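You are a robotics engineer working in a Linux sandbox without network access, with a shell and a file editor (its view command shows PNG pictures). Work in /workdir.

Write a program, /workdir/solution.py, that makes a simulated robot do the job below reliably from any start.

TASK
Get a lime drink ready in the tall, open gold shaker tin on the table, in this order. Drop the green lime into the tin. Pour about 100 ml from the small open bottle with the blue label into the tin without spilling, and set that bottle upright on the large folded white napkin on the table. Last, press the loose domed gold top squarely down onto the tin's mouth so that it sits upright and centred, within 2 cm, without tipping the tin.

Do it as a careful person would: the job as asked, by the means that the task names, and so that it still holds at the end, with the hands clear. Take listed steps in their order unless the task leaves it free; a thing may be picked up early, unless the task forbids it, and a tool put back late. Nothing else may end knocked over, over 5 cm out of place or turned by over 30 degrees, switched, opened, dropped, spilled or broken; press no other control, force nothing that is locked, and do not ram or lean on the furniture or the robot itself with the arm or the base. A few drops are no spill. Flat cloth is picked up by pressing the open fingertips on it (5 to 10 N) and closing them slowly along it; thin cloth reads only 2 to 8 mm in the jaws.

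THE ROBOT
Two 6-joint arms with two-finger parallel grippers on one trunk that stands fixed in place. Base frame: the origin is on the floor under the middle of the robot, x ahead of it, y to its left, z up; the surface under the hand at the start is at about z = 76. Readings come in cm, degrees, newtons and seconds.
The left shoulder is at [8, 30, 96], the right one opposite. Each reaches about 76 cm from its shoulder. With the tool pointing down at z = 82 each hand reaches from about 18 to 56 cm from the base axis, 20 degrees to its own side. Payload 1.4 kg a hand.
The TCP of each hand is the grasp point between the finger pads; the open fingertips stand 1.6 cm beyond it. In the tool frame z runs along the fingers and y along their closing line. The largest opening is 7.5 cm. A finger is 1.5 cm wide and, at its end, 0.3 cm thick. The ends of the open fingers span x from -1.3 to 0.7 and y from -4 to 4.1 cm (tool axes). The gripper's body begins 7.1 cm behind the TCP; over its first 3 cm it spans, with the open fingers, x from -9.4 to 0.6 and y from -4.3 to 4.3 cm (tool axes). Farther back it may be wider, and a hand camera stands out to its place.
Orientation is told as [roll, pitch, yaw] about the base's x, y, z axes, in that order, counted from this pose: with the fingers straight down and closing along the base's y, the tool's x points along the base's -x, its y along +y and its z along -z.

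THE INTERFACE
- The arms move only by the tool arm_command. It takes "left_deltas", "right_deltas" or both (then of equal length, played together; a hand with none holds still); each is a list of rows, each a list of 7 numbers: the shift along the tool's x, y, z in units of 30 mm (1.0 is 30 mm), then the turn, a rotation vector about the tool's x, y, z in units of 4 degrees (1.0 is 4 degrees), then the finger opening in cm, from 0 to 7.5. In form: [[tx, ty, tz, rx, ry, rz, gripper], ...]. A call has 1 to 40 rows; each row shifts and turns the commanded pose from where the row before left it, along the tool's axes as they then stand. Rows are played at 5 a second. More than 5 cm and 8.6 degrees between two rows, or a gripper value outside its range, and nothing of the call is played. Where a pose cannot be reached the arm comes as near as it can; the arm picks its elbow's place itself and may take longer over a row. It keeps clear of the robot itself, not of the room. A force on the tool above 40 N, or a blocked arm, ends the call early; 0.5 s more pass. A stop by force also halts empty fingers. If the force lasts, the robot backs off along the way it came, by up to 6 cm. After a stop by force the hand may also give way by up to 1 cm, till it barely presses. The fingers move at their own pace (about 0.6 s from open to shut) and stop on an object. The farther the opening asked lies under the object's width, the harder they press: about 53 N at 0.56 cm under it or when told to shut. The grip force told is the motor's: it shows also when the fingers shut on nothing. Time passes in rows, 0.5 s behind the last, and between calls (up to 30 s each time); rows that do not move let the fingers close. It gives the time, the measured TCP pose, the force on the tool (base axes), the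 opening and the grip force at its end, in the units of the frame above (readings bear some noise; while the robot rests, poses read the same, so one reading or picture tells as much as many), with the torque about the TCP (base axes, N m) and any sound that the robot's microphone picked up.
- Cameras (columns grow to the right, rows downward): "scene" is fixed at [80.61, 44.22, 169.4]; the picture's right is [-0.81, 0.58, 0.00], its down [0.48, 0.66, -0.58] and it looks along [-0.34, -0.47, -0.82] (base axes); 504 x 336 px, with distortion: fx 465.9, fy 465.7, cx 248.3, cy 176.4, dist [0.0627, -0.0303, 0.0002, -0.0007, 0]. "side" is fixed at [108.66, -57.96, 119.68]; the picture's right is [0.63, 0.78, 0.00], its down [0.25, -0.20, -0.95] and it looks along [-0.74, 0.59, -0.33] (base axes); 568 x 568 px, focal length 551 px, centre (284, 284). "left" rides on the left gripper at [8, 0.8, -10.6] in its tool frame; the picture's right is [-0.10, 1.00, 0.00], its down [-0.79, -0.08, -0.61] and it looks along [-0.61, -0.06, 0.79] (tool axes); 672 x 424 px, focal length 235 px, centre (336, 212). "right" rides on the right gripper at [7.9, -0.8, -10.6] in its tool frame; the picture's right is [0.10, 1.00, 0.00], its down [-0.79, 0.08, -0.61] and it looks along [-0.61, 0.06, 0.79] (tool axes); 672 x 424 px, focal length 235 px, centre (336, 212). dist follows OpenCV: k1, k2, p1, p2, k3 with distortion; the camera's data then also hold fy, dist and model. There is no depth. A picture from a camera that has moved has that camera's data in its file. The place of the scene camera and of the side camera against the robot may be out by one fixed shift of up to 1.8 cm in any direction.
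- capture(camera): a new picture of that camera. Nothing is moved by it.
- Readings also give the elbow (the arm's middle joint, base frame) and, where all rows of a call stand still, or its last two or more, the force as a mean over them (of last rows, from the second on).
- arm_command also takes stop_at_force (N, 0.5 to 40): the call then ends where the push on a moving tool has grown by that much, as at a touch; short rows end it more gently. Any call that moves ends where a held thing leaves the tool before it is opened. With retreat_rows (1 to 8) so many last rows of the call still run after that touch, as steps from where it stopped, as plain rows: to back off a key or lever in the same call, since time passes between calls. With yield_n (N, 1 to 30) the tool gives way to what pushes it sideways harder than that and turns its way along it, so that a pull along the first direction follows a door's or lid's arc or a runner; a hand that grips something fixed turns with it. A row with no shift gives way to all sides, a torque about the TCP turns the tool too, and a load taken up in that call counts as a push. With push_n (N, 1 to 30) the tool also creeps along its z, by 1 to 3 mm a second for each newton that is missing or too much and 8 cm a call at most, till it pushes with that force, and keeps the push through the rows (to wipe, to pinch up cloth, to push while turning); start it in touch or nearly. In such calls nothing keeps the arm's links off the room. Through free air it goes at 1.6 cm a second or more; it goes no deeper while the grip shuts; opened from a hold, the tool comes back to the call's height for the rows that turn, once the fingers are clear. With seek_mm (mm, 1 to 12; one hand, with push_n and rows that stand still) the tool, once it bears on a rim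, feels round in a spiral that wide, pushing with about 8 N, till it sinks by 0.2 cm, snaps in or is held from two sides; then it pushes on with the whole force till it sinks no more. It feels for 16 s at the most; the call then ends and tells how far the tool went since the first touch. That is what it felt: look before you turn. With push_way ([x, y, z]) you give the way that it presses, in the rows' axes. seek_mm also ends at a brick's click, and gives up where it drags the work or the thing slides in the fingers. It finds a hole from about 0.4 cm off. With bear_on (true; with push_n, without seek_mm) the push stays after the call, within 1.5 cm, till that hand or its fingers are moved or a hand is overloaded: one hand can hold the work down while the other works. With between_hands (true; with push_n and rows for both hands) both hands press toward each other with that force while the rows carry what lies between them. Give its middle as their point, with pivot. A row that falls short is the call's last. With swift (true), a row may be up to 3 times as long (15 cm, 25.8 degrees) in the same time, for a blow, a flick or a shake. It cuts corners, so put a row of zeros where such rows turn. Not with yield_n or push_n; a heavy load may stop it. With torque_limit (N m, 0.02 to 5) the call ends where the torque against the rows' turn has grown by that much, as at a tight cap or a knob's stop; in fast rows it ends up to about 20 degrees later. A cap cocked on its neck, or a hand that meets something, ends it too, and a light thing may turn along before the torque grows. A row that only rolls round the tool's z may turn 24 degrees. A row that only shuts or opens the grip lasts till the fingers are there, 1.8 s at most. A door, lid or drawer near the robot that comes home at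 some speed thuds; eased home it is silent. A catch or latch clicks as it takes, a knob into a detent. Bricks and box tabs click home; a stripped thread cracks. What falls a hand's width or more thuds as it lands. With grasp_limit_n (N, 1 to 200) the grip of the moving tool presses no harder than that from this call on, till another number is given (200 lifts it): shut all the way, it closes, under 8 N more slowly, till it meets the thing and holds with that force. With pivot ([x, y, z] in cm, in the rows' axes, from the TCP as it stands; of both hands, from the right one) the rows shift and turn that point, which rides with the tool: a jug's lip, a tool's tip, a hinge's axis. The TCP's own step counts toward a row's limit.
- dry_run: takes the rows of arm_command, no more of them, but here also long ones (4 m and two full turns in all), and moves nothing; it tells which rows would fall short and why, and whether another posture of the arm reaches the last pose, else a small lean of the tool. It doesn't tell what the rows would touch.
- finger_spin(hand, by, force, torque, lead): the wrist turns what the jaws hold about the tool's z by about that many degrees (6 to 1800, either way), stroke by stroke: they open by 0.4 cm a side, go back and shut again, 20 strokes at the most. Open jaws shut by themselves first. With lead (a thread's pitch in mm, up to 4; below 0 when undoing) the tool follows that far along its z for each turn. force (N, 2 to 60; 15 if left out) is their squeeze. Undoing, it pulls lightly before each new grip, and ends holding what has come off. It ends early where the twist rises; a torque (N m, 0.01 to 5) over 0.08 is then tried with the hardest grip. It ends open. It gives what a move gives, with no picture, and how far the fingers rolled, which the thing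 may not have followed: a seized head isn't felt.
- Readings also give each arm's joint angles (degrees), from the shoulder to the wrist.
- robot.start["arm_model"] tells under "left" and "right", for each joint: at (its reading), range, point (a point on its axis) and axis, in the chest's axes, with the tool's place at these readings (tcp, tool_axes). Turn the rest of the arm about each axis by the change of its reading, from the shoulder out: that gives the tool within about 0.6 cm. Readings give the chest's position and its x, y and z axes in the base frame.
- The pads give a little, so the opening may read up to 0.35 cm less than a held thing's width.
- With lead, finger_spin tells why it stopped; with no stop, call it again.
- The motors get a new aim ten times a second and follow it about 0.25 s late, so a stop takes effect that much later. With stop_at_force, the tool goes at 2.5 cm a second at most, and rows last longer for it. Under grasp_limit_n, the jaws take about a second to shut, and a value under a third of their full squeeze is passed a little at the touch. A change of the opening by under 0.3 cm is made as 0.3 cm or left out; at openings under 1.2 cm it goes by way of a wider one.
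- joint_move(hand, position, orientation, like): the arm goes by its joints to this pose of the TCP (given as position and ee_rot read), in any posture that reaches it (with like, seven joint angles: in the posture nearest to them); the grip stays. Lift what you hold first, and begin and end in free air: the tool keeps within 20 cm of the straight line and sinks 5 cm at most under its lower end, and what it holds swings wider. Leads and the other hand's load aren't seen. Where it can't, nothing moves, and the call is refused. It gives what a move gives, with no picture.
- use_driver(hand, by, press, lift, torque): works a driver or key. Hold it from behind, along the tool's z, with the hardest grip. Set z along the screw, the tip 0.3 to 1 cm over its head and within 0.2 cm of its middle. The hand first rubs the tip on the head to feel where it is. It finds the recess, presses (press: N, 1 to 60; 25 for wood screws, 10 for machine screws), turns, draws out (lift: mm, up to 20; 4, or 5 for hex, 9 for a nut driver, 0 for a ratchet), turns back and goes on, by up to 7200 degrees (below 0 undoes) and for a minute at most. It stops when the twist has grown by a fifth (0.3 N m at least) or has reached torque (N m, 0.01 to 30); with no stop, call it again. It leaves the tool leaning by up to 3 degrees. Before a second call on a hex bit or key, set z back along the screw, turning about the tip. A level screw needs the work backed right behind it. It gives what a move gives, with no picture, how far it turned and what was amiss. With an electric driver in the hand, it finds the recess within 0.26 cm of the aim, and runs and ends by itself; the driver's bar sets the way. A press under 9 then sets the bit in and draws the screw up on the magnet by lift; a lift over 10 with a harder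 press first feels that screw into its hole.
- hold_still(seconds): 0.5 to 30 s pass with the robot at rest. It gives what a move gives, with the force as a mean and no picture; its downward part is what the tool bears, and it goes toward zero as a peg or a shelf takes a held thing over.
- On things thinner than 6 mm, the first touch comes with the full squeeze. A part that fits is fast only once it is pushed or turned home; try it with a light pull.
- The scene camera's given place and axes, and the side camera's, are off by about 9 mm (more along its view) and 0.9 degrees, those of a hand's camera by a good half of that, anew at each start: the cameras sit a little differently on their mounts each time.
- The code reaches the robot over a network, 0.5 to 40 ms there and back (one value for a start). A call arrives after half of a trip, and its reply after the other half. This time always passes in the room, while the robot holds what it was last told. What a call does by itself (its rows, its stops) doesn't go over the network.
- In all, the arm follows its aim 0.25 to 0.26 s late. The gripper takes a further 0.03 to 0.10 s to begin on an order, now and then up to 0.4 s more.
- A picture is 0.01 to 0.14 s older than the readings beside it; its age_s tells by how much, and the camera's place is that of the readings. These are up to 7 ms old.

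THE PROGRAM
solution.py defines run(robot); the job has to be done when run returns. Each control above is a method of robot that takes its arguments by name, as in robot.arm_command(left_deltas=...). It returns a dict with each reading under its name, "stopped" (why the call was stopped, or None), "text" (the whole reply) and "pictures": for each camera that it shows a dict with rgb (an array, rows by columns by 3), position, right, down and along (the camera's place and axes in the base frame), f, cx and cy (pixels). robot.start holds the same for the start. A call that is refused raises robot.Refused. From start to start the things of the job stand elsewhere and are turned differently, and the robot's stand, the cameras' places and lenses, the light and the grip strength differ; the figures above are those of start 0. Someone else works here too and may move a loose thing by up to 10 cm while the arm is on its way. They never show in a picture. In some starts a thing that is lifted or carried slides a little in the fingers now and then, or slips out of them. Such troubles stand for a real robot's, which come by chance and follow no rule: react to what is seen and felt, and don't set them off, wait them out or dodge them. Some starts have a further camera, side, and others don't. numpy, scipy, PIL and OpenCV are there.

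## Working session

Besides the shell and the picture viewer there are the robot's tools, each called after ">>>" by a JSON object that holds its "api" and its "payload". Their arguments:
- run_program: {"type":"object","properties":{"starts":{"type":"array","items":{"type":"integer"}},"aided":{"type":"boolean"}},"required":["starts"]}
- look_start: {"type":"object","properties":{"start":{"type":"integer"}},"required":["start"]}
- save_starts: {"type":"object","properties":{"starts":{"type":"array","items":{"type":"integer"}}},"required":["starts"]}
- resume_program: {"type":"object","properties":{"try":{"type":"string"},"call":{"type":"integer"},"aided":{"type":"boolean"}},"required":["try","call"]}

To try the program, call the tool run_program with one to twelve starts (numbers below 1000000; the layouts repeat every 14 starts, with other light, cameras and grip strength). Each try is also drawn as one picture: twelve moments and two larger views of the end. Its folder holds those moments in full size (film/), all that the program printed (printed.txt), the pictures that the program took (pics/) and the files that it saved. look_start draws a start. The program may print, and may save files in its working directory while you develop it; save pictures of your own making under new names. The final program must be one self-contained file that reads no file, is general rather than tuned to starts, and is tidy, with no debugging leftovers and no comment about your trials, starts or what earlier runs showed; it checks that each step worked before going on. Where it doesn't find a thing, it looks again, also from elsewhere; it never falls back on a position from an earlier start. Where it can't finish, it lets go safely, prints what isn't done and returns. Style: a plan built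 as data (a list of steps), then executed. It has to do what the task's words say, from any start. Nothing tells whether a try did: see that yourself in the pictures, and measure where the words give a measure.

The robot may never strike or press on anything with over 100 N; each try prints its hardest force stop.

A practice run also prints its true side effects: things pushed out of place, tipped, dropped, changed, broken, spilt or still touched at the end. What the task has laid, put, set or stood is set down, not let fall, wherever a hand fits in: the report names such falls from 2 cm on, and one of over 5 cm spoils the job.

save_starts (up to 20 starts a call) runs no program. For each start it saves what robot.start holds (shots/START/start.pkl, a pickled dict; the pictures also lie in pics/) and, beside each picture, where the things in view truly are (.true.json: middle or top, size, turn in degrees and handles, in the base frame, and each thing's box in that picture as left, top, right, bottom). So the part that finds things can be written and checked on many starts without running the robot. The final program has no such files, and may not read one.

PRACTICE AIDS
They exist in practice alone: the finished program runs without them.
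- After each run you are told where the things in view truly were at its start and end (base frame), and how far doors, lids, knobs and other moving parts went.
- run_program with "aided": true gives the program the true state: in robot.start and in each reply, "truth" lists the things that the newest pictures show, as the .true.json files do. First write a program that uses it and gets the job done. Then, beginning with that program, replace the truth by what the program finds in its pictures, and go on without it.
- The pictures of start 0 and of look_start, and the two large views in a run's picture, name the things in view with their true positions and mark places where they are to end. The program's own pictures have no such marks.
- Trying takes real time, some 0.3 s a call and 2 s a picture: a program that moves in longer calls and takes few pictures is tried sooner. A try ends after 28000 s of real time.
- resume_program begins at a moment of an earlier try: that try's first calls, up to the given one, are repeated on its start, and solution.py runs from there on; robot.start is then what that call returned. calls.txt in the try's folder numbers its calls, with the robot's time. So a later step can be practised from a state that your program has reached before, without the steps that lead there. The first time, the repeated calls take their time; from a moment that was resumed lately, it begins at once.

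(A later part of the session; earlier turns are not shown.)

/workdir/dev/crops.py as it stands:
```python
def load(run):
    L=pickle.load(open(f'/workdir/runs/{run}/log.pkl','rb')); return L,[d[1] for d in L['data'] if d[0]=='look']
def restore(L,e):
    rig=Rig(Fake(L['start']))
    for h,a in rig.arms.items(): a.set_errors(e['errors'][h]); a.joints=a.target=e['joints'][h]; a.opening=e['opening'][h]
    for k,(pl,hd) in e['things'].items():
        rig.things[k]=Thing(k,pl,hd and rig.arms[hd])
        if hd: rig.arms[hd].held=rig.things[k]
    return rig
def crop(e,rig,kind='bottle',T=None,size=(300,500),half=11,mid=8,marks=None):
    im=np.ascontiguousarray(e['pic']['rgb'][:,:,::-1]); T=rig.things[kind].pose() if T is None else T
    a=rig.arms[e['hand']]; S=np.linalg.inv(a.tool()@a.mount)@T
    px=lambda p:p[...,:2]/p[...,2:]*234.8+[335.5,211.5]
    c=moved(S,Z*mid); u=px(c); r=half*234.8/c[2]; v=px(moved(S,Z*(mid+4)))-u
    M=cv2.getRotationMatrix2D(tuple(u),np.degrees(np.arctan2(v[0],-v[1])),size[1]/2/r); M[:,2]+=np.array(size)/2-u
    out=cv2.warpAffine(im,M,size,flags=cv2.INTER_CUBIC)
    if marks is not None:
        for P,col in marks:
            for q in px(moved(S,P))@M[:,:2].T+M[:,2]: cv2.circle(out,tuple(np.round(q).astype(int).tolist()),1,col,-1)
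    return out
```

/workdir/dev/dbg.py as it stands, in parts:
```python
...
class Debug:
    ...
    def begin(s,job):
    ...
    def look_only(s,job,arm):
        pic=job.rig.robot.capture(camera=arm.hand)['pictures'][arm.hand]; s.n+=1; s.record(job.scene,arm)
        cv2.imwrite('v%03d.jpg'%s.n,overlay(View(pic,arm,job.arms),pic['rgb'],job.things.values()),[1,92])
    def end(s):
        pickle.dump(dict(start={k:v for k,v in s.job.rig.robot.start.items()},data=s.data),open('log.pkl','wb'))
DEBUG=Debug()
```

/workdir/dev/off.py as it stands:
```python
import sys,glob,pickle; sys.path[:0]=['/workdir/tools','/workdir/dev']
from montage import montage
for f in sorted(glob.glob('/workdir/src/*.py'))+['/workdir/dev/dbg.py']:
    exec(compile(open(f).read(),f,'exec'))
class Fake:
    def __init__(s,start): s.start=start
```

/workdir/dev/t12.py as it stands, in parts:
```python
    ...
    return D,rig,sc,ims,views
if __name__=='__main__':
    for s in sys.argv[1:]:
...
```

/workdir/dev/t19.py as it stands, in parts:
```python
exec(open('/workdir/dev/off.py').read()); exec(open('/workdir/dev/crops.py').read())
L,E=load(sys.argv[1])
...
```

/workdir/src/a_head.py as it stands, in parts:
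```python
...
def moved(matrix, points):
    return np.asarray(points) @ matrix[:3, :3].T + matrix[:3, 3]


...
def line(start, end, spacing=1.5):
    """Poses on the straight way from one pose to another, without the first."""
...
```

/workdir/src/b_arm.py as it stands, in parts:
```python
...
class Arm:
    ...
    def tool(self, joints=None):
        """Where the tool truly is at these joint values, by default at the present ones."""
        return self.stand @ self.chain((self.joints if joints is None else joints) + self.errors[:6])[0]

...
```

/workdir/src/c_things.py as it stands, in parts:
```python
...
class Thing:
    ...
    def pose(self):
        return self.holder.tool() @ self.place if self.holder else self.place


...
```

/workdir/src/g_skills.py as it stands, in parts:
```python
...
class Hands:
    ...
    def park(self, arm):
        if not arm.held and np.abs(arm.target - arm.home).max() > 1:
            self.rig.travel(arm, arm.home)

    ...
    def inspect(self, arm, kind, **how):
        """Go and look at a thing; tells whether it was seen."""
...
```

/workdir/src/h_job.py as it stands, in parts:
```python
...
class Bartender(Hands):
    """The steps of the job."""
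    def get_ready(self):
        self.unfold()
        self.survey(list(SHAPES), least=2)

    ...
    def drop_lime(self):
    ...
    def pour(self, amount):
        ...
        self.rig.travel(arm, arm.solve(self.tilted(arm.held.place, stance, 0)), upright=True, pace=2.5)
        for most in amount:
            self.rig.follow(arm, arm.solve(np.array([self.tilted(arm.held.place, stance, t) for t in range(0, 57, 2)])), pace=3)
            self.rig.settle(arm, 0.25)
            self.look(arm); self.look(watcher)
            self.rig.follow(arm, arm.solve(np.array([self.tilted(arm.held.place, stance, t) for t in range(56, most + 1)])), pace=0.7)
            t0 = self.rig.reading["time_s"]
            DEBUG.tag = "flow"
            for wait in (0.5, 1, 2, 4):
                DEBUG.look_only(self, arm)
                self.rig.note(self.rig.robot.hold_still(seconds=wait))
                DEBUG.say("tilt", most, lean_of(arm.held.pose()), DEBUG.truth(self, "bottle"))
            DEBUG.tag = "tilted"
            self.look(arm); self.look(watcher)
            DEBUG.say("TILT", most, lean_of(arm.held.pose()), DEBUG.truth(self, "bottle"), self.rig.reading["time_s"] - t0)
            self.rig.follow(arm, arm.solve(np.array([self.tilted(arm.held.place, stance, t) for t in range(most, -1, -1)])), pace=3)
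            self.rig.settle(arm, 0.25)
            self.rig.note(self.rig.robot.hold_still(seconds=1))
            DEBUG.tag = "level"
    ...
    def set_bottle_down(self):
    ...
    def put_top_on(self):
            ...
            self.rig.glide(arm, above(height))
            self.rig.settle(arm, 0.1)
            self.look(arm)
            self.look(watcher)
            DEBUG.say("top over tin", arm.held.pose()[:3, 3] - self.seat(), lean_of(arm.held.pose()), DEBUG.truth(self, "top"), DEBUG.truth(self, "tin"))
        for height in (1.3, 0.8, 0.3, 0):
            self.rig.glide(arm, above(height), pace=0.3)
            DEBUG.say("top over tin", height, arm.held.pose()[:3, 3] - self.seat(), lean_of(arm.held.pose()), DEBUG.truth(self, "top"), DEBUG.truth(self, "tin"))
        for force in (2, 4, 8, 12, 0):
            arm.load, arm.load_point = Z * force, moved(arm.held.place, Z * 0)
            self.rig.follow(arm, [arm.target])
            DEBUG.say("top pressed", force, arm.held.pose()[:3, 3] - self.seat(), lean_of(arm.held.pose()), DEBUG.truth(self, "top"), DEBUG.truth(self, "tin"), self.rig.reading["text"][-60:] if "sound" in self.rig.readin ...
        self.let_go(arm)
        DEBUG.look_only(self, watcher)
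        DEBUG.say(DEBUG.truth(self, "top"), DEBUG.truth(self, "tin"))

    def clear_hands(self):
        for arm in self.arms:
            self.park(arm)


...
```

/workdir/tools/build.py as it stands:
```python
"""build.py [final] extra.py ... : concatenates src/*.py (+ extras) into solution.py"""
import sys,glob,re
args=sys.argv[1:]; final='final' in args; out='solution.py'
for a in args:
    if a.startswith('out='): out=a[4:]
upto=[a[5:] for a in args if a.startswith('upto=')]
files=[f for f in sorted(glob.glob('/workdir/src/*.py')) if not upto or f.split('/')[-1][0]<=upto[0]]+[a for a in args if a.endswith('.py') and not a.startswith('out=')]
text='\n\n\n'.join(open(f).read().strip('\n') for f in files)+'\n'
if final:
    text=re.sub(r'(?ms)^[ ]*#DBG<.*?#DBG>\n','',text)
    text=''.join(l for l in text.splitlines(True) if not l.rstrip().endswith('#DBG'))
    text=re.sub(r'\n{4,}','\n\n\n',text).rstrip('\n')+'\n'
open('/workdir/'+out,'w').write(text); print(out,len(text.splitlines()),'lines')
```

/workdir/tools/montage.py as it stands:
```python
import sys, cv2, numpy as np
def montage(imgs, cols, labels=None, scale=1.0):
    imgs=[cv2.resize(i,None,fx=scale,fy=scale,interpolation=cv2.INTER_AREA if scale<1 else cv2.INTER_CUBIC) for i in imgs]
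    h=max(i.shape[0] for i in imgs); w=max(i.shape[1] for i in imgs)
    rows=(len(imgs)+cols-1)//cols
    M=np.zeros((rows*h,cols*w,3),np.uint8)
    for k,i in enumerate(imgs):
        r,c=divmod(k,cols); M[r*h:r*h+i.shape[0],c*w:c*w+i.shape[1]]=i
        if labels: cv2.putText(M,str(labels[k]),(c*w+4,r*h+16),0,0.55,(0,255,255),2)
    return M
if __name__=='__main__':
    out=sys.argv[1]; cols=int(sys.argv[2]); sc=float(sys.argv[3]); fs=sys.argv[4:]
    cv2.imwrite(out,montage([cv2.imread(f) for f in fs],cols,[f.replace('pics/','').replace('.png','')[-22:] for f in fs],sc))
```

View /workdir/out/m1.png

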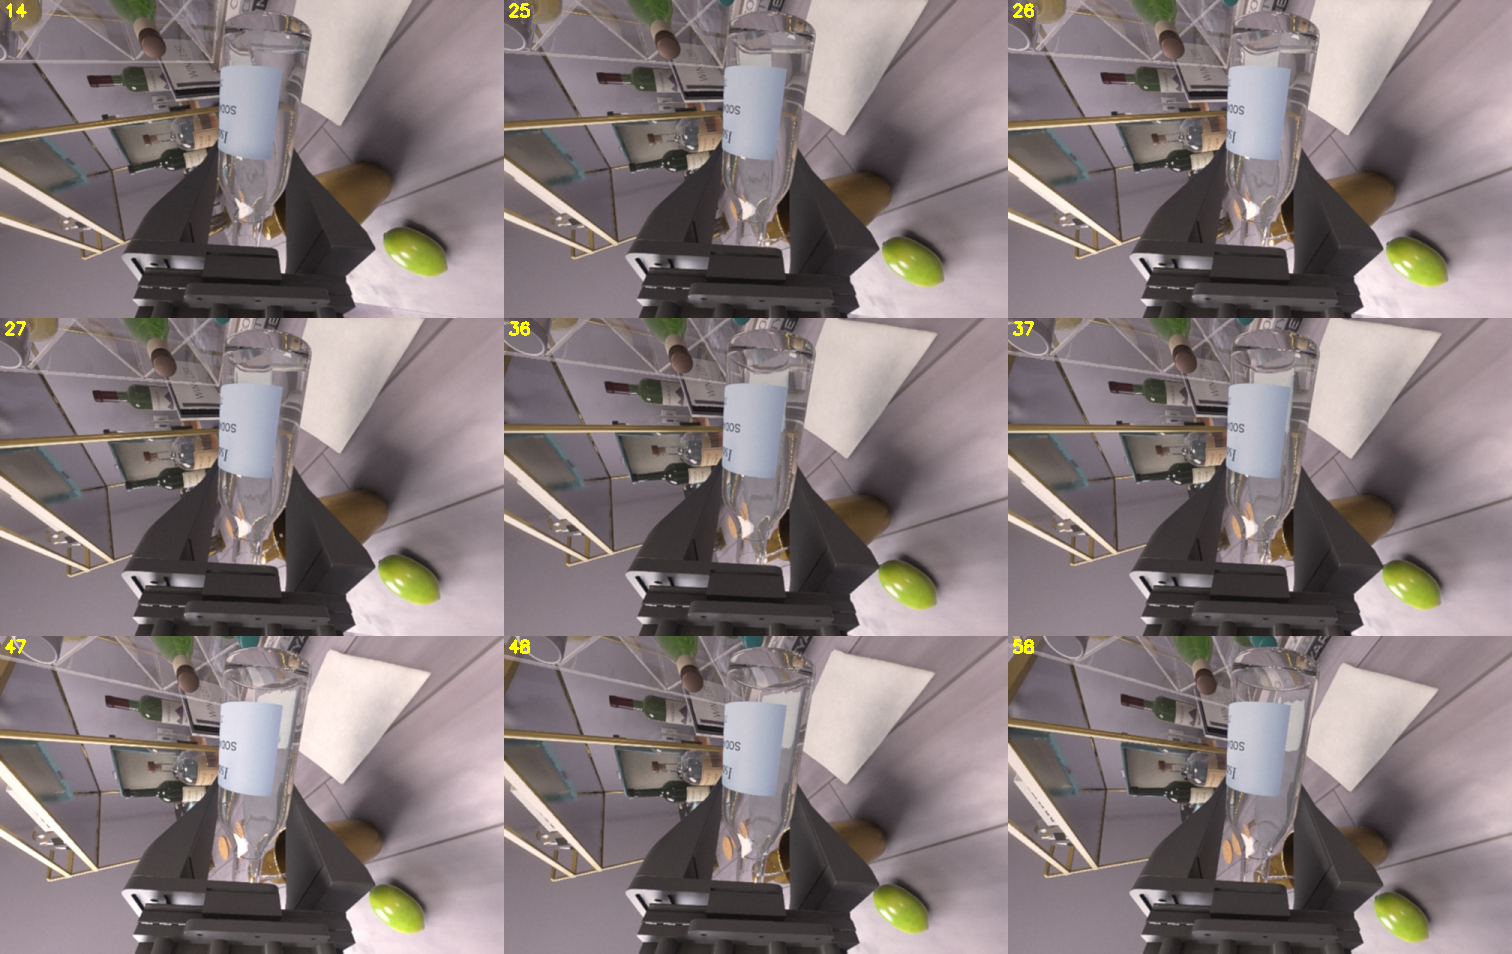

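View /workdir/out/m2.png

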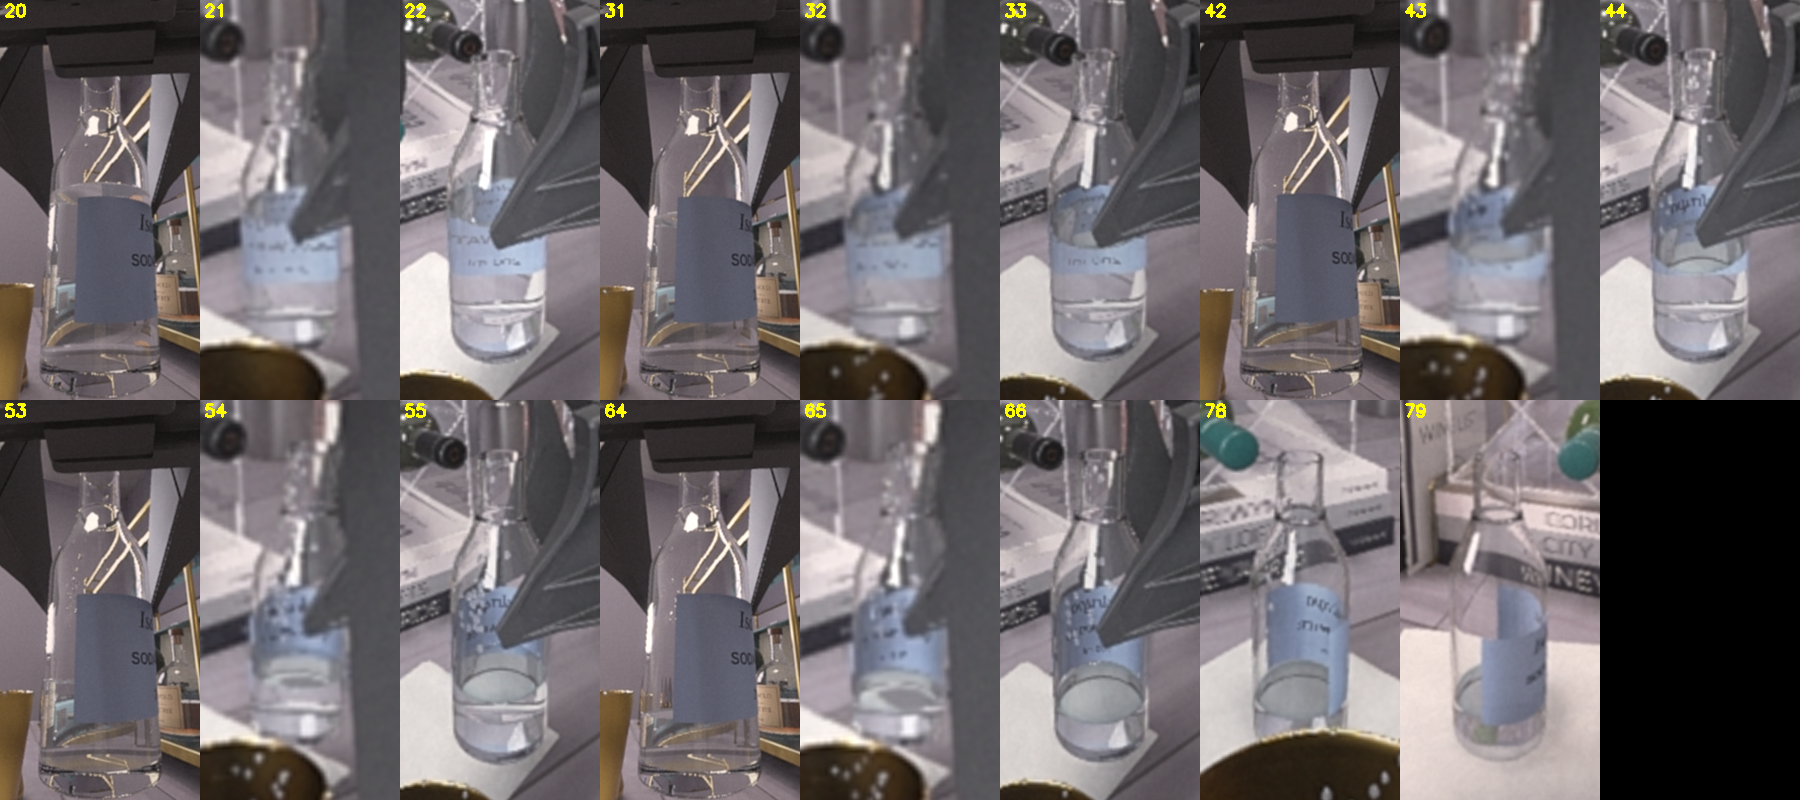

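```bash
cd /workdir && cat > dev/t20.py <<'E'
exec(open('/workdir/dev/off.py').read()); exec(open('/workdir/dev/crops.py').read())
def unwrap(e,rig,T,r=2.5,hs=np.arange(13,-0.5,-0.02),W=240):
    """picture sampled on the cylinder: columns = angle around (centre = near side, edges = far side), rows = height"""
    im=np.ascontiguousarray(e['pic']['rgb'][:,:,::-1]); a=rig.arms[e['hand']]; C=a.tool()@a.mount
    eye=moved(np.linalg.inv(T),C[:3,3]); az=np.arctan2(eye[1],eye[0])+np.linspace(-np.pi/2,1.5*np.pi,W)
    rr=np.interp(hs,[0,9.6,10.7,12.8],[r,r,r-.33,r-1.25])
    P=np.stack([rr[:,None]*np.cos(az),rr[:,None]*np.sin(az),hs[:,None]+0*az],-1)
    p=moved(np.linalg.inv(C)@T,P); u=(p[...,:2]/p[...,2:]*234.8+[335.5,211.5]).astype(np.float32)
    out=cv2.remap(im,u,None,cv2.INTER_CUBIC)
    for h in range(13):
        y=int((13-h)/0.02); cv2.line(out,(0,y),(8,y),(0,0,255)); cv2.line(out,(W//2-4,y),(W//2+4,y),(0,0,255)); cv2.putText(out,str(h),(9,y+4),0,0.4,(0,0,255))
    return out
if __name__=='__main__':
    L,E=load(sys.argv[1]); ns=[int(x) for x in sys.argv[2].split(',')]
    sel=[e for e in E if e['n'] in ns]
    cv2.imwrite('out/m1.png',montage([unwrap(e,restore(L,e),restore(L,e).things['bottle'].pose()) for e in sel],7,[e['n'] for e in sel],1))
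    print([ (t['name'],t['size']) for t in E[0]['truth']][:8])
E
python3 dev/t20.py 013_start22 5,6,22,33,44,55,66,20,31,42,53,64,78,79; grep -n 'look [4-9] ' runs/013_start22/printed.txt | cut -c1-200
```

```text
[('lime', [5.9, 4.8, 4.6]), ('cocktail shaker', [8.4, 8.2, 14.2]), ('soda water bottle', [5.4, 5.4, 16.2]), ('folded napkin', [16.6, 16.6, 0.6]), ('shaker top', [8.6, 8.4, 9.3])]
5:[ 23.8] look 4 r tin[-0.6  0.1 -0. ] top[-0.7  0.2  0.1] lim[-0.6  0.2 -0. ] nap[-0.6  0.1 -0.1] bot[-0.4  0.1  0. ] | 
7:[ 28.7] look 5 r tin[-0.6  0.1 -0. ] top[-0.6  0.2  0.1] lim[-0.5  0.2  0. ] nap[-0.5  0.  -0.1] bot[-0.3  0.  -0. ] | 
8:[ 33.2] look 6 r tin[-0.4  0.1  0. ] nap[-0.3  0.1 -0.1] bot[-0.2  0.2  0. ] | 
11:[ 37.7] look 7 r lim[-0.   1.1 -0. ] nap[-0.3  0.  -0.1] bot[-0.7 -0.4  0. ] | lim 0.63/0.63 lim 0.66/0.66 lim 0.69/0.69 lim 0.73/0.73 bot 0.70/0.70 bot 0.30/0.30 bot 0.54/0.54
12:[ 40.4] look 8 r lim[ 0.  1. -0.] nap[-0.3  0.1 -0.1] bot[-0.8 -0.5  0. ] | tin 0.12/0.34 tin 0.11/0.38 lim 0.65/0.65 lim 0.59/0.59 lim 0.65/0.65 lim 0.66/0.66
```

View /workdir/out/m1.png

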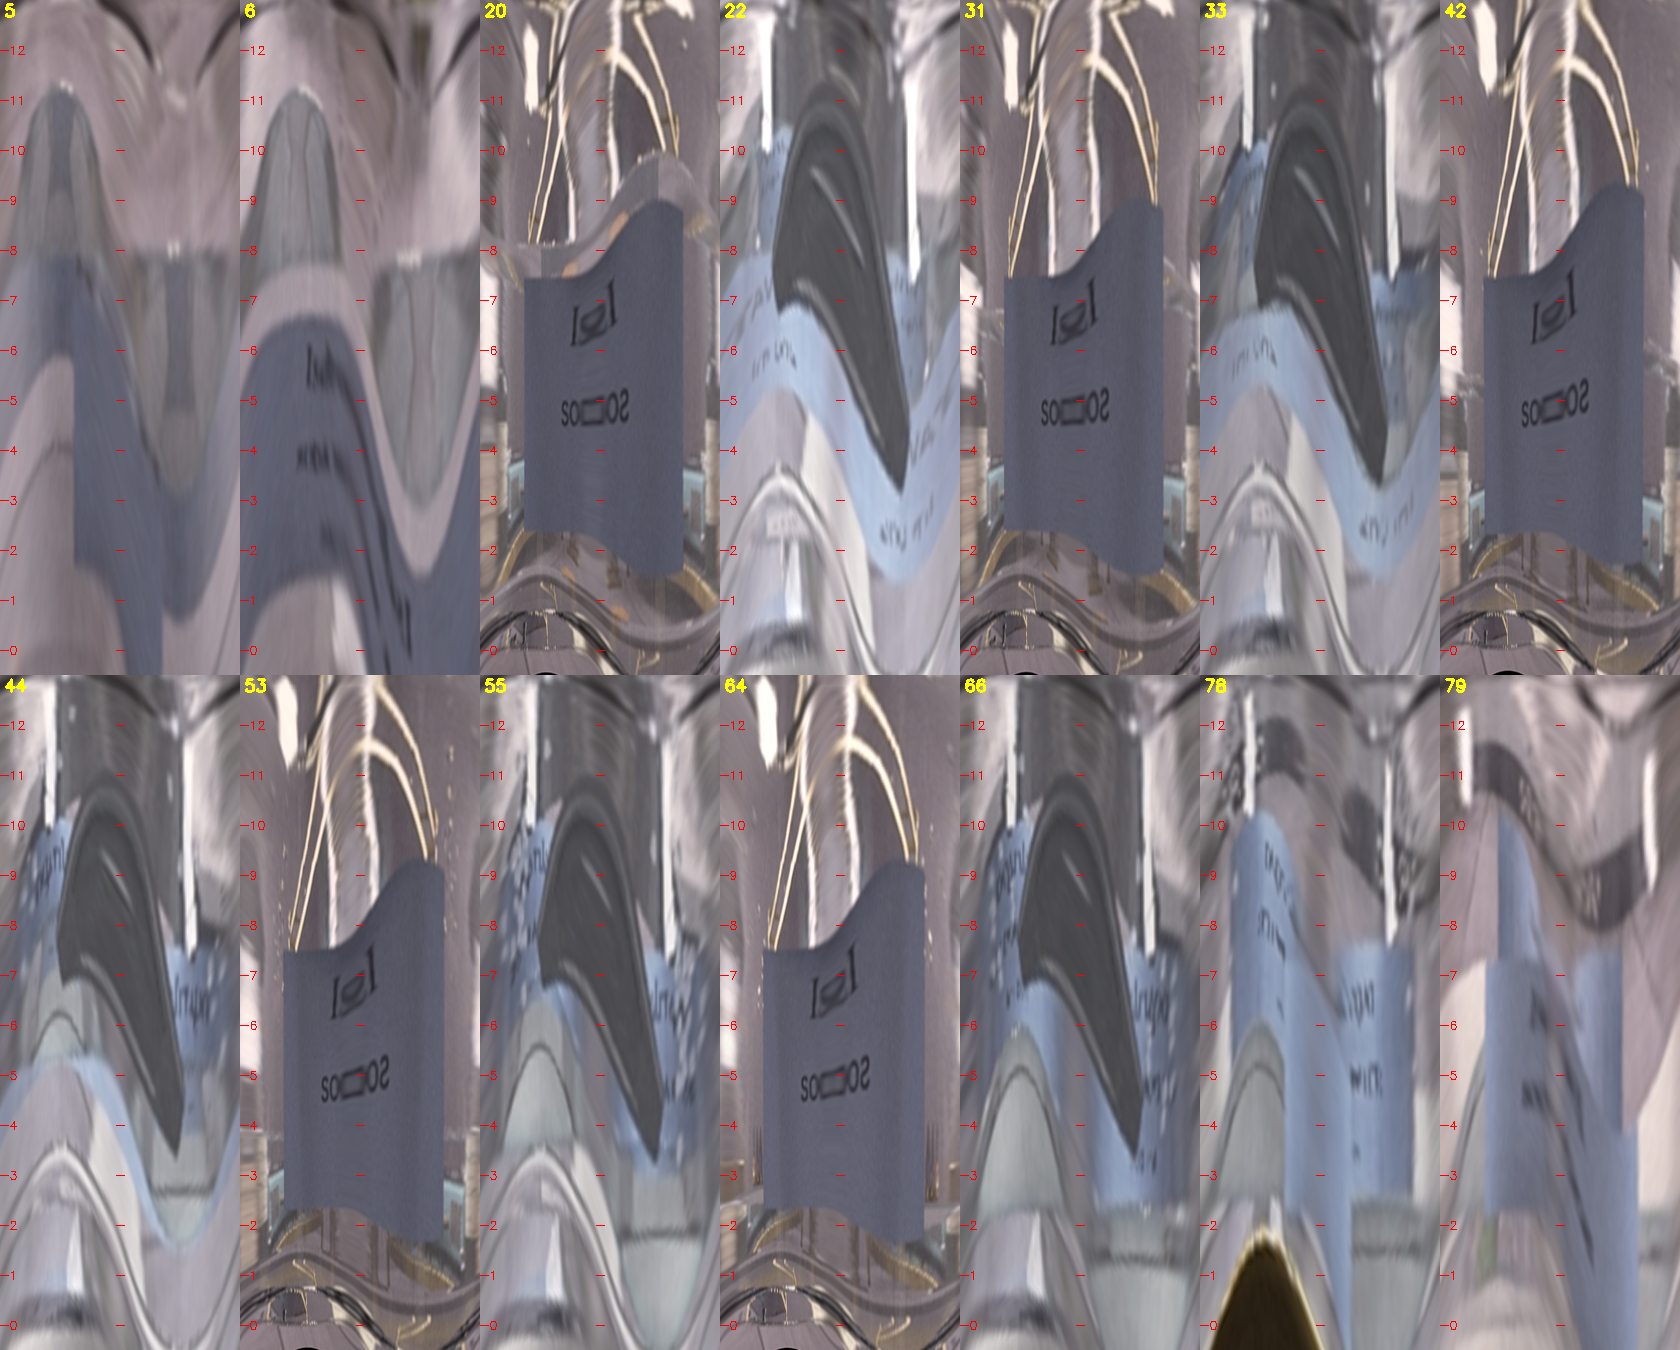

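```bash
cd /workdir && cat > dev/exp7.py <<'E'
def run(robot):
    job = Bartender(robot); DEBUG.begin(job); rig=job.rig
    try:
        job.get_ready(); job.drop_lime()
        first=83+int(robot.start['pictures']['left']['rgb'].sum())%5
        job.pour((first,first+5,first+10))
        job.set_bottle_down()
        DEBUG.tag='end'
        for arm in job.arms: job.inspect(arm,'bottle'); job.park(arm)
        DEBUG.tag=''
        job.put_top_on(); job.clear_hands()
    finally:
        DEBUG.end()
        print('\n'*40+' '*1500)
E
python3 - <<'E'
p='/workdir/src/h_job.py'; s=open(p).read()
s=s.replace('''            for wait in (0.5, 1, 2, 4):
                DEBUG.look_only(self, arm)
''','''            for wait in (2, 4):
                DEBUG.look_only(self, watcher)
''').replace('for force in (2, 4, 8, 12, 0)','for force in (2, 5, 0)')
open(p,'w').write(s)
E
python3 tools/build.py dev/dbg.py dev/exp7.py
```

```text
solution.py 1389 lines
```

>>> {"api": "run_program", "payload": {"starts": [24,25,26,27,28,29], "aided": true}}

```text
start 24: the program ran to its end; ended at 379 s after 210 calls; force stops 0; side effects: none; picture: runs/014_start24/film.png
truly, at the start (base frame, cm): lime middle [42.8, 10.6, 78.3], turned 100.0 degrees; cocktail shaker middle [46.1, -9.0, 83.1], turned 79.0 degrees; soda water bottle middle [46.1, -24.6, 84.1], turned 159.0 degrees; folded napkin middle [68.6, -16.6, 76.3], turned -133.0 degrees; shaker top middle [57.7, 7.8, 80.6], turned -123.0 degrees; record brush middle [69.0, 25.0, 77.1], turned -98.0 degrees; coaster middle [69.0, 39.0, 76.3], turned -80.0 degrees; coaster middle [69.0, 51.0, 76.3], turned -90.0 degrees; dip dish middle [67.0, -41.0, 78.0], turned -90.0 degrees; middle table drawer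 middle [56.3, -5.0, 63.9], slid to 0.0 (shut 0.0, open 33.0)
truly, at the end (base frame, cm): lime middle [46.1, -9.4, 80.4], turned 151.0 degrees; cocktail shaker middle [46.2, -9.1, 83.1], turned 80.0 degrees; soda water bottle middle [67.6, -16.9, 84.7], turned -167.0 degrees; folded napkin middle [68.6, -16.6, 76.3], turned -133.0 degrees; shaker top middle [46.2, -9.1, 93.8], turned -135.0 degrees
truly, parts that move: middle table drawer slides from 0 (shut) to 330 (open) mm: 0 at the start, 0 to 0 on the way, 0 at the end
7.7] top over tin 0.8 [-0.01 -0.09  1.26] 0.20300384901896223 ([46.2, -9.3, 95.2], 1, [90.5, 99.9]) ([46.2, -9.1, 83.1], 0, [76.0, 90.2])
[359.2] top over tin 0.3 [-0.04 -0.02  0.62] 0.2964553386943305 ([46.1, -9.2, 94.6], 0, [89.9, 99.2]) ([46.2, -9.1, 83.1], 0, [76.0, 90.2])
[360.5] top over tin 0 [-0.01 -0.05  0.46] 0.08542697167303888 ([46.1, -9.2, 94.4], 1, [89.7, 99.0]) ([46.2, -9.1, 83.1], 0, [76.0, 90.2])
[361.7] top pressed 2 [-0.06  0.14 -0.14] 0.5982349404574472 ([46.1, -9.1, 93.8], 0, [89.2, 98.5]) ([46.2, -9.1, 83.1], 0, [76.0, 90.2]) 
[362.8] top pressed 5 [-0.13  0.22 -0.26] 0.7948703671966408 ([46.1, -9.1, 93.8], 0, [89.2, 98.5]) ([46.2, -9.1, 83.1], 0, [76.0, 90.2]) 
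[363.9] top pressed 0 [-0.03  0.08 -0.1 ] 0.38065035430581246 ([46.2, -9.1, 93.8], 0, [89.2, 98.5]) ([46.2, -9.1, 83.1], 0, [76.0, 90.2]) 
[366.1] let go top [46.22 -8.83 89.21] 0.4
[372.1] ([46.2, -9.1, 93.8], 0, [89.2, 98.4]) ([46.2, -9.1, 83.1], 0, [76.0, 90.2])

start 25: the program ran to its end; ended at 364 s after 204 calls; force stops 0; side effects: none; picture: runs/014_start25/film.png
truly, at the start (base frame, cm): lime middle [41.0, 21.6, 78.3], turned 139.0 degrees; cocktail shaker middle [45.5, 0.6, 83.1], turned -18.0 degrees; soda water bottle middle [39.6, -24.8, 84.1], turned -121.0 degrees; folded napkin middle [63.7, -8.5, 76.3], turned -147.0 degrees; shaker top middle [62.9, 10.5, 80.6], turned -78.0 degrees; record brush middle [69.0, 30.0, 77.1], turned -98.0 degrees; coaster middle [69.0, 44.0, 76.3], turned -80.0 degrees; dip dish middle [67.0, -36.0, 78.0], turned -90.0 degrees; coaster middle [69.0, 56.0, 76.3], turned -90.0 degrees; middle table drawer middle [56.3, 0.0, 63.9], slid to 0.0 (shut 0.0, open 33.0); tumbler middle [68.0, -51.0, 80.6], turned -90.0 degrees
truly, at the end (base frame, cm): lime middle [45.7, 0.4, 81.5], turned -178.0 degrees; cocktail shaker middle [45.6, 0.6, 83.1], turned -18.0 degrees; soda water bottle middle [62.9, -8.9, 84.7], turned -144.0 degrees; folded napkin middle [63.7, -8.5, 76.3], turned -147.0 degrees; shaker top middle [45.6, 0.7, 93.8], turned -101.0 degrees
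truly, parts that move: middle table drawer slides from 0 (shut) to 330 (open) mm: 0 at the start, 0 to 0 on the way, 0 at the end
 0, [76.0, 90.2])
[343.1] top over tin 0.8 [0.1  0.02 0.87] 0.4715946295232798 ([45.5, 0.7, 94.9], 1, [90.1, 99.6]) ([45.6, 0.6, 83.1], 0, [76.0, 90.2])
[344.7] top over tin 0.3 [ 0.08 -0.02  0.49] 0.57034453342852 ([45.5, 0.7, 94.5], 1, [89.7, 99.2]) ([45.6, 0.6, 83.1], 0, [76.0, 90.2])
[346.0] top over tin 0 [ 0.12 -0.1   0.44] 0.768491766871125 ([45.6, 0.6, 94.5], 1, [89.7, 99.2]) ([45.6, 0.6, 83.1], 0, [76.0, 90.2])
[347.1] top pressed 2 [-0.12  0.24  0.08] 0.27237721959972194 ([45.4, 0.8, 94.2], 1, [89.5, 98.9]) ([45.6, 0.6, 83.1], 1, [76.0, 90.2]) 
[348.3] top pressed 5 [-0.22  0.29 -0.28] 0.42481248625757534 ([45.3, 0.9, 93.9], 1, [89.2, 98.6]) ([45.5, 0.6, 83.1], 1, [76.0, 90.3]) 
[349.4] top pressed 0 [ 0.02  0.15 -0.01] 0.4880754288947917 ([45.5, 0.8, 94.0], 1, [89.3, 98.7]) ([45.6, 0.6, 83.1], 0, [76.0, 90.2]) 
[351.7] let go top [45.57  0.95 89.13] 0.5
[358.1] ([45.6, 0.7, 93.8], 0, [89.2, 98.4]) ([45.6, 0.6, 83.1], 0, [76.0, 90.2])

start 26: the program crashed; ended at 348 s after 188 calls; force stops 0; side effects: none; picture: runs/014_start26/film.png
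truly, at the start (base frame, cm): lime middle [47.6, 23.5, 78.3], turned 35.0 degrees; cocktail shaker middle [63.9, -0.4, 83.1], turned -165.0 degrees; soda water bottle middle [49.5, -4.2, 84.1], turned 161.0 degrees; folded napkin middle [69.0, -20.0, 76.3], turned -90.0 degrees; shaker top middle [66.0, 14.2, 80.6], turned 142.0 degrees; dip dish middle [72.0, -36.0, 78.0], turned -90.0 degrees; record brush middle [74.0, 30.0, 77.1], turned -98.0 degrees; coaster middle [74.0, 44.0, 76.3], turned -80.0 degrees; tumbler middle [73.0, -51.0, 80.6], turned -90.0 degrees; coaster middle [74.0, 56.0, 76.3], turned -90.0 degrees
truly, at the end (base frame, cm): lime middle [64.0, -0.6, 80.8], turned -2.0 degrees; cocktail shaker middle [63.9, -0.4, 83.1], turned -166.0 degrees; soda water bottle middle [67.5, -20.0, 84.7], turned 143.0 degrees; folded napkin middle [69.0, -20.0, 76.3], turned -90.0 degrees; shaker top middle [64.9, 14.4, 80.6], turned 144.0 degrees; record brush middle [74.0, 30.0, 77.1], turned -98.0 degrees; screw cap middle [86.2, -2.6, 97.5], turned 90.0 degrees; middle table drawer middle [61.3, 0.0, 63.9], slid to 0.0 (shut 0.0, open 33.0); whisky bottle middle [93.5, 26.5, 91.1], turned -102.0 degrees; booklet middle [96.6, 7.8, 85.5], turned 0.0 degrees; booklet middle [97.2, 9.2, 85.5], turned 0.0 degrees; screw cap middle [87.1, -10.3, 90.0], turned 90.0 degrees; bottle stopper middle [93.5, 26.5, 100.9], turned -102.0 degrees; wine list middle [97.4, 6.3, 85.5], its own corners [[88.3, 6.4, 76.4], [106.5, 6.4, 76.4], [106.5, 6.6, 94.6], [88.3, 6.7, 94.6]], 4% lying open; coaster middle [74.0, 44.0, 76.3], turned -80.0 degrees; screw cap middle [85.3, -2.6, 112.7], turned 90.0 degrees
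truly, parts that move: middle table drawer slides from 0 (shut) to 330 (open) mm: 0 at the start, 0 to 0 on the way, 0 at the end; left table drawer slides from 0 (shut) to 330 (open) mm: 0 at the start, 0 to 0 on the way, 0 at the end
                                                                                                                                                                                                                                                                                                                                                                                                                                                                                                                                                                                                                                                                                                                                                                                                                                                                                                                                                                                                                                                                                                                                                                                                                                                                                                        
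Traceback (most recent call last):
  File "solution.py", line 1386, in run
    job.put_top_on(); job.clear_hands()
    ~~~~~~~~~~~~~~^^
  File "solution.py", line 1273, in put_top_on
    arm = self.hold("top", lambda arm, place: self.best_placing(arm, place, [self.seat()], ("top",))[0])
  File "solution.py", line 1100, in hold
    self.rig.glide(arm, backed(arm.tool(arm.target), 0, 9))
    ~~~~~~~~~~~~~~^^^^^^^^^^^^^^^^^^^^^^^^^^^^^^^^^^^^^^^^^
  File "solution.py", line 835, in glide
    self.follow(arm, arm.solve(line(arm.tool(arm.target), goal)), pace)
    ~~~~~~~~~~~^^^^^^^^^^^^^^^^^^^^^^^^^^^^^^^^^^^^^^^^^^^^^^^^^^^^^^^^
  File "solution.py", line 827, in follow
    self.send(arm, self.rows(arm, path, pace) + [[0] * 6 + [arm.grip]])
    ~~~~~~~~~^^^^^^^^^^^^^^^^^^^^^^^^^^^^^^^^^^^^^^^^^^^^^^^^^^^^^^^^^^
  File "solution.py", line 816, in send
    raise Trouble(self.reading["stopped"])
<run_path>.Trouble: stopped in row 7 (left hand): the held thing left the tool; the commanded pose is now the measured one

start 27: the program crashed; ended at 152 s after 84 calls; force stops 0; side effects: none; picture: runs/014_start27/film.png
truly, at the start (base frame, cm): lime middle [46.3, 1.1, 78.3], turned -50.0 degrees; cocktail shaker middle [54.8, -16.9, 83.1], turned -38.0 degrees; soda water bottle middle [54.6, -33.0, 84.1], turned 8.0 degrees; folded napkin middle [78.1, -19.0, 76.3], turned 83.0 degrees; shaker top middle [51.1, 18.5, 80.6], turned 154.0 degrees; dip dish middle [72.0, -41.0, 78.0], turned -90.0 degrees; record brush middle [74.0, 25.0, 77.1], turned -98.0 degrees; coaster middle [74.0, 39.0, 76.3], turned -80.0 degrees; coaster middle [74.0, 51.0, 76.3], turned -90.0 degrees; tumbler middle [73.0, -56.0, 80.6], turned -90.0 degrees
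truly, at the end (base frame, cm): lime middle [54.9, -17.0, 79.0], turned -47.0 degrees; cocktail shaker middle [54.8, -17.0, 83.1], turned -38.0 degrees; soda water bottle middle [54.6, -33.0, 84.1], turned 8.0 degrees; folded napkin middle [78.1, -19.0, 76.3], turned 83.0 degrees; shaker top middle [51.1, 18.5, 80.6], turned 154.0 degrees; dip dish middle [72.0, -41.0, 78.0], turned -90.0 degrees; tumbler middle [73.0, -56.0, 80.6], turned -90.0 degrees; foil capsule middle [86.9, -22.9, 97.9], turned 90.0 degrees; screw cap middle [86.2, -22.9, 112.7], turned 90.0 degrees; screw cap middle [87.1, -15.3, 90.0], turned 90.0 degrees; middle table drawer middle [61.3, -5.0, 63.9], slid to 0.0 (shut 0.0, open 33.0)
truly, parts that move: middle table drawer slides from 0 (shut) to 330 (open) mm: 0 at the start, 0 to 0 on the way, 0 at the end; right table drawer slides from 0 (shut) to 330 (open) mm: 0 at the start, 0 to 0 on the way, 0 at the end
-0. ] nap[ 0.2 -0.3 -0.1] bot[ 0.  -0.1  0. ] | bot 0.74/0.74








































                                                                                                                                                                                                                                                                                                                                                                                                                                                                                                                                                                                                                                                                                                                                                                                                                                                                                                                                                                                                                                                                                                                                                                                                                                                                                                                                                                                       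                                                                                                                                                                     
Traceback (most recent call last):
  File "solution.py", line 1381, in run
    job.pour((first,first+5,first+10))
    ~~~~~~~~^^^^^^^^^^^^^^^^^^^^^^^^^^
  File "solution.py", line 1227, in pour
    arm = self.hold_bottle()
  File "solution.py", line 1205, in hold_bottle
    return self.hold("bottle", lambda arm, place: self.best_placing(arm, place, self.napkin_spots(arm), ("bottle",))[0])
           ~~~~~~~~~^^^^^^^^^^^^^^^^^^^^^^^^^^^^^^^^^^^^^^^^^^^^^^^^^^^^^^^^^^^^^^^^^^^^^^^^^^^^^^^^^^^^^^^^^^^^^^^^^^^^
  File "solution.py", line 1087, in hold
    raise Trouble(f"the {kind} does not stay where it is seen")
<run_path>.Trouble: the bottle does not stay where it is seen

start 28: the program crashed; ended at 273 s after 153 calls; force stops 0; side effects: none; picture: runs/014_start28/film.png
truly, at the start (base frame, cm): lime middle [51.0, 6.4, 78.3], turned 76.0 degrees; cocktail shaker middle [62.5, 4.5, 83.1], turned 108.0 degrees; soda water bottle middle [48.7, -12.5, 84.1], turned 171.0 degrees; folded napkin middle [64.0, -15.0, 76.3], turned -90.0 degrees; shaker top middle [44.0, 29.8, 80.6], turned -12.0 degrees; dip dish middle [67.0, -31.0, 78.0], turned -90.0 degrees; record brush middle [69.0, 35.0, 77.1], turned -98.0 degrees; tumbler middle [68.0, -46.0, 80.6], turned -90.0 degrees; coaster middle [69.0, 49.0, 76.3], turned -80.0 degrees; wine glass middle [81.0, -41.0, 86.2], turned -90.0 degrees; coaster middle [69.0, 61.0, 76.3], turned -90.0 degrees
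truly, at the end (base frame, cm): lime middle [62.9, 4.3, 80.9], turned 54.0 degrees; cocktail shaker middle [62.5, 4.5, 83.1], turned 108.0 degrees; soda water bottle middle [62.9, -15.7, 84.7], turned 163.0 degrees; folded napkin middle [64.0, -15.0, 76.3], turned -90.0 degrees; shaker top middle [44.0, 29.8, 80.6], turned -12.0 degrees; dip dish middle [67.0, -31.0, 78.0], turned -90.0 degrees; screw cap middle [82.1, -5.3, 90.0], turned 90.0 degrees; foil capsule middle [81.9, -12.9, 97.9], turned 90.0 degrees; tumbler middle [68.0, -46.0, 80.6], turned -90.0 degrees; screw cap middle [81.2, 2.4, 97.5], turned 90.0 degrees; wine glass middle [81.0, -41.0, 86.2], turned -90.0 degrees; foil capsule middle [83.4, -5.3, 105.1], turned 90.0 degrees; screw cap middle [81.2, -12.9, 112.7], turned 90.0 degrees; screw cap middle [80.3, 2.4, 112.7], turned 90.0 degrees; black-labelled wine bottle middle [94.4, -12.9, 97.9], turned 90.0 degrees; screw cap middle [81.2, -5.3, 120.2], turned 90.0 degrees
1.00 nap 0.14/0.29 nap 0.05/0.14 bot 0.71/0.74
[267.0] let go bottle [ 62.88 -15.43  76.65] 0.1
[273.3] look 56 r tin[ 0.   0.2 -0. ] nap[ 0.3 -0.  -0.1] bot[-0.1  0.1  0.2] | tin 0.70/0.70 tin 0.68/0.68 tin 0.72/0.72 tin 0.21/0.23 bot 0.73/0.73








































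                                                                                                                                                                                                                                                                                                                                                                                                                                                                                                                                                                                                                                                                                                                                                                                                                                                                                                                                                                                                                                                                                                                                                                                                                                                                                                                                                                                                                                                                                                                                                            
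Traceback (most recent call last):
  File "solution.py", line 1382, in run
    job.set_bottle_down()
    ~~~~~~~~~~~~~~~~~~~^^
  File "solution.py", line 1267, in set_bottle_down
    self.park(arm)
    ~~~~~~~~~^^^^^
  File "solution.py", line 943, in park
    self.rig.travel(arm, arm.home)
    ~~~~~~~~~~~~~~~^^^^^^^^^^^^^^^
  File "solution.py", line 878, in travel
    raise Trouble(f"there is no clear way for the {arm.hand} arm")
<run_path>.Trouble: there is no clear way for the right arm

start 29: the program crashed; ended at 203 s after 96 calls; force stops 0; side effects: none; picture: runs/014_start29/film.png
truly, at the start (base frame, cm): lime middle [34.3, 17.2, 78.3], turned -102.0 degrees; cocktail shaker middle [43.4, -4.8, 83.1], turned 151.0 degrees; soda water bottle middle [32.1, -24.5, 84.1], turned 22.0 degrees; folded napkin middle [65.0, -7.2, 76.3], turned 102.0 degrees; shaker top middle [48.9, 22.8, 80.6], turned -60.0 degrees; dip dish middle [62.0, -36.0, 78.0], turned -90.0 degrees; record brush middle [64.0, 30.0, 77.1], turned -98.0 degrees; coaster middle [64.0, 44.0, 76.3], turned -80.0 degrees; tumbler middle [63.0, -51.0, 80.6], turned -90.0 degrees; coaster middle [64.0, 56.0, 76.3], turned -90.0 degrees; foil capsule middle [76.9, -17.9, 97.9], turned 90.0 degrees; wine glass middle [76.0, -46.0, 86.2], turned -90.0 degrees; screw cap middle [77.1, -10.3, 90.0], turned 90.0 degrees; whisky bottle middle [83.5, 26.5, 91.1], turned -102.0 degrees; whisky bottle middle [83.0, 38.5, 94.3], turned -80.0 degrees; screw cap middle [76.2, -17.9, 112.7], turned 90.0 degrees
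truly, at the end (base frame, cm): lime middle [43.5, -4.9, 79.1], turned -50.0 degrees; cocktail shaker middle [43.4, -4.8, 83.1], turned 151.0 degrees; soda water bottle middle [32.1, -24.5, 84.1], turned 22.0 degrees; folded napkin middle [65.0, -7.2, 76.3], turned 102.0 degrees; shaker top middle [48.9, 22.8, 80.6], turned -60.0 degrees; screw cap middle [76.2, -17.9, 112.7], turned 90.0 degrees
 -0.  -0.1] bot[ 0.1 -0.1 -0. ] | bot 0.35/0.35 bot 0.29/0.29








































                                                                                                                                                                                                                                                                                                                                                                                                                                                                                                                                                                                                                                                                                                                                                                                                                                                                                                                                                                                                                                                                                                                                                                                                                                                                                                                                                                                                                                                                                                                                                            
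Traceback (most recent call last):
  File "solution.py", line 1381, in run
    job.pour((first,first+5,first+10))
    ~~~~~~~~^^^^^^^^^^^^^^^^^^^^^^^^^^
  File "solution.py", line 1227, in pour
    arm = self.hold_bottle()
  File "solution.py", line 1205, in hold_bottle
    return self.hold("bottle", lambda arm, place: self.best_placing(arm, place, self.napkin_spots(arm), ("bottle",))[0])
           ~~~~~~~~~^^^^^^^^^^^^^^^^^^^^^^^^^^^^^^^^^^^^^^^^^^^^^^^^^^^^^^^^^^^^^^^^^^^^^^^^^^^^^^^^^^^^^^^^^^^^^^^^^^^^
  File "solution.py", line 1087, in hold
    raise Trouble(f"the {kind} does not stay where it is seen")
<run_path>.Trouble: the bottle does not stay where it is seen
```

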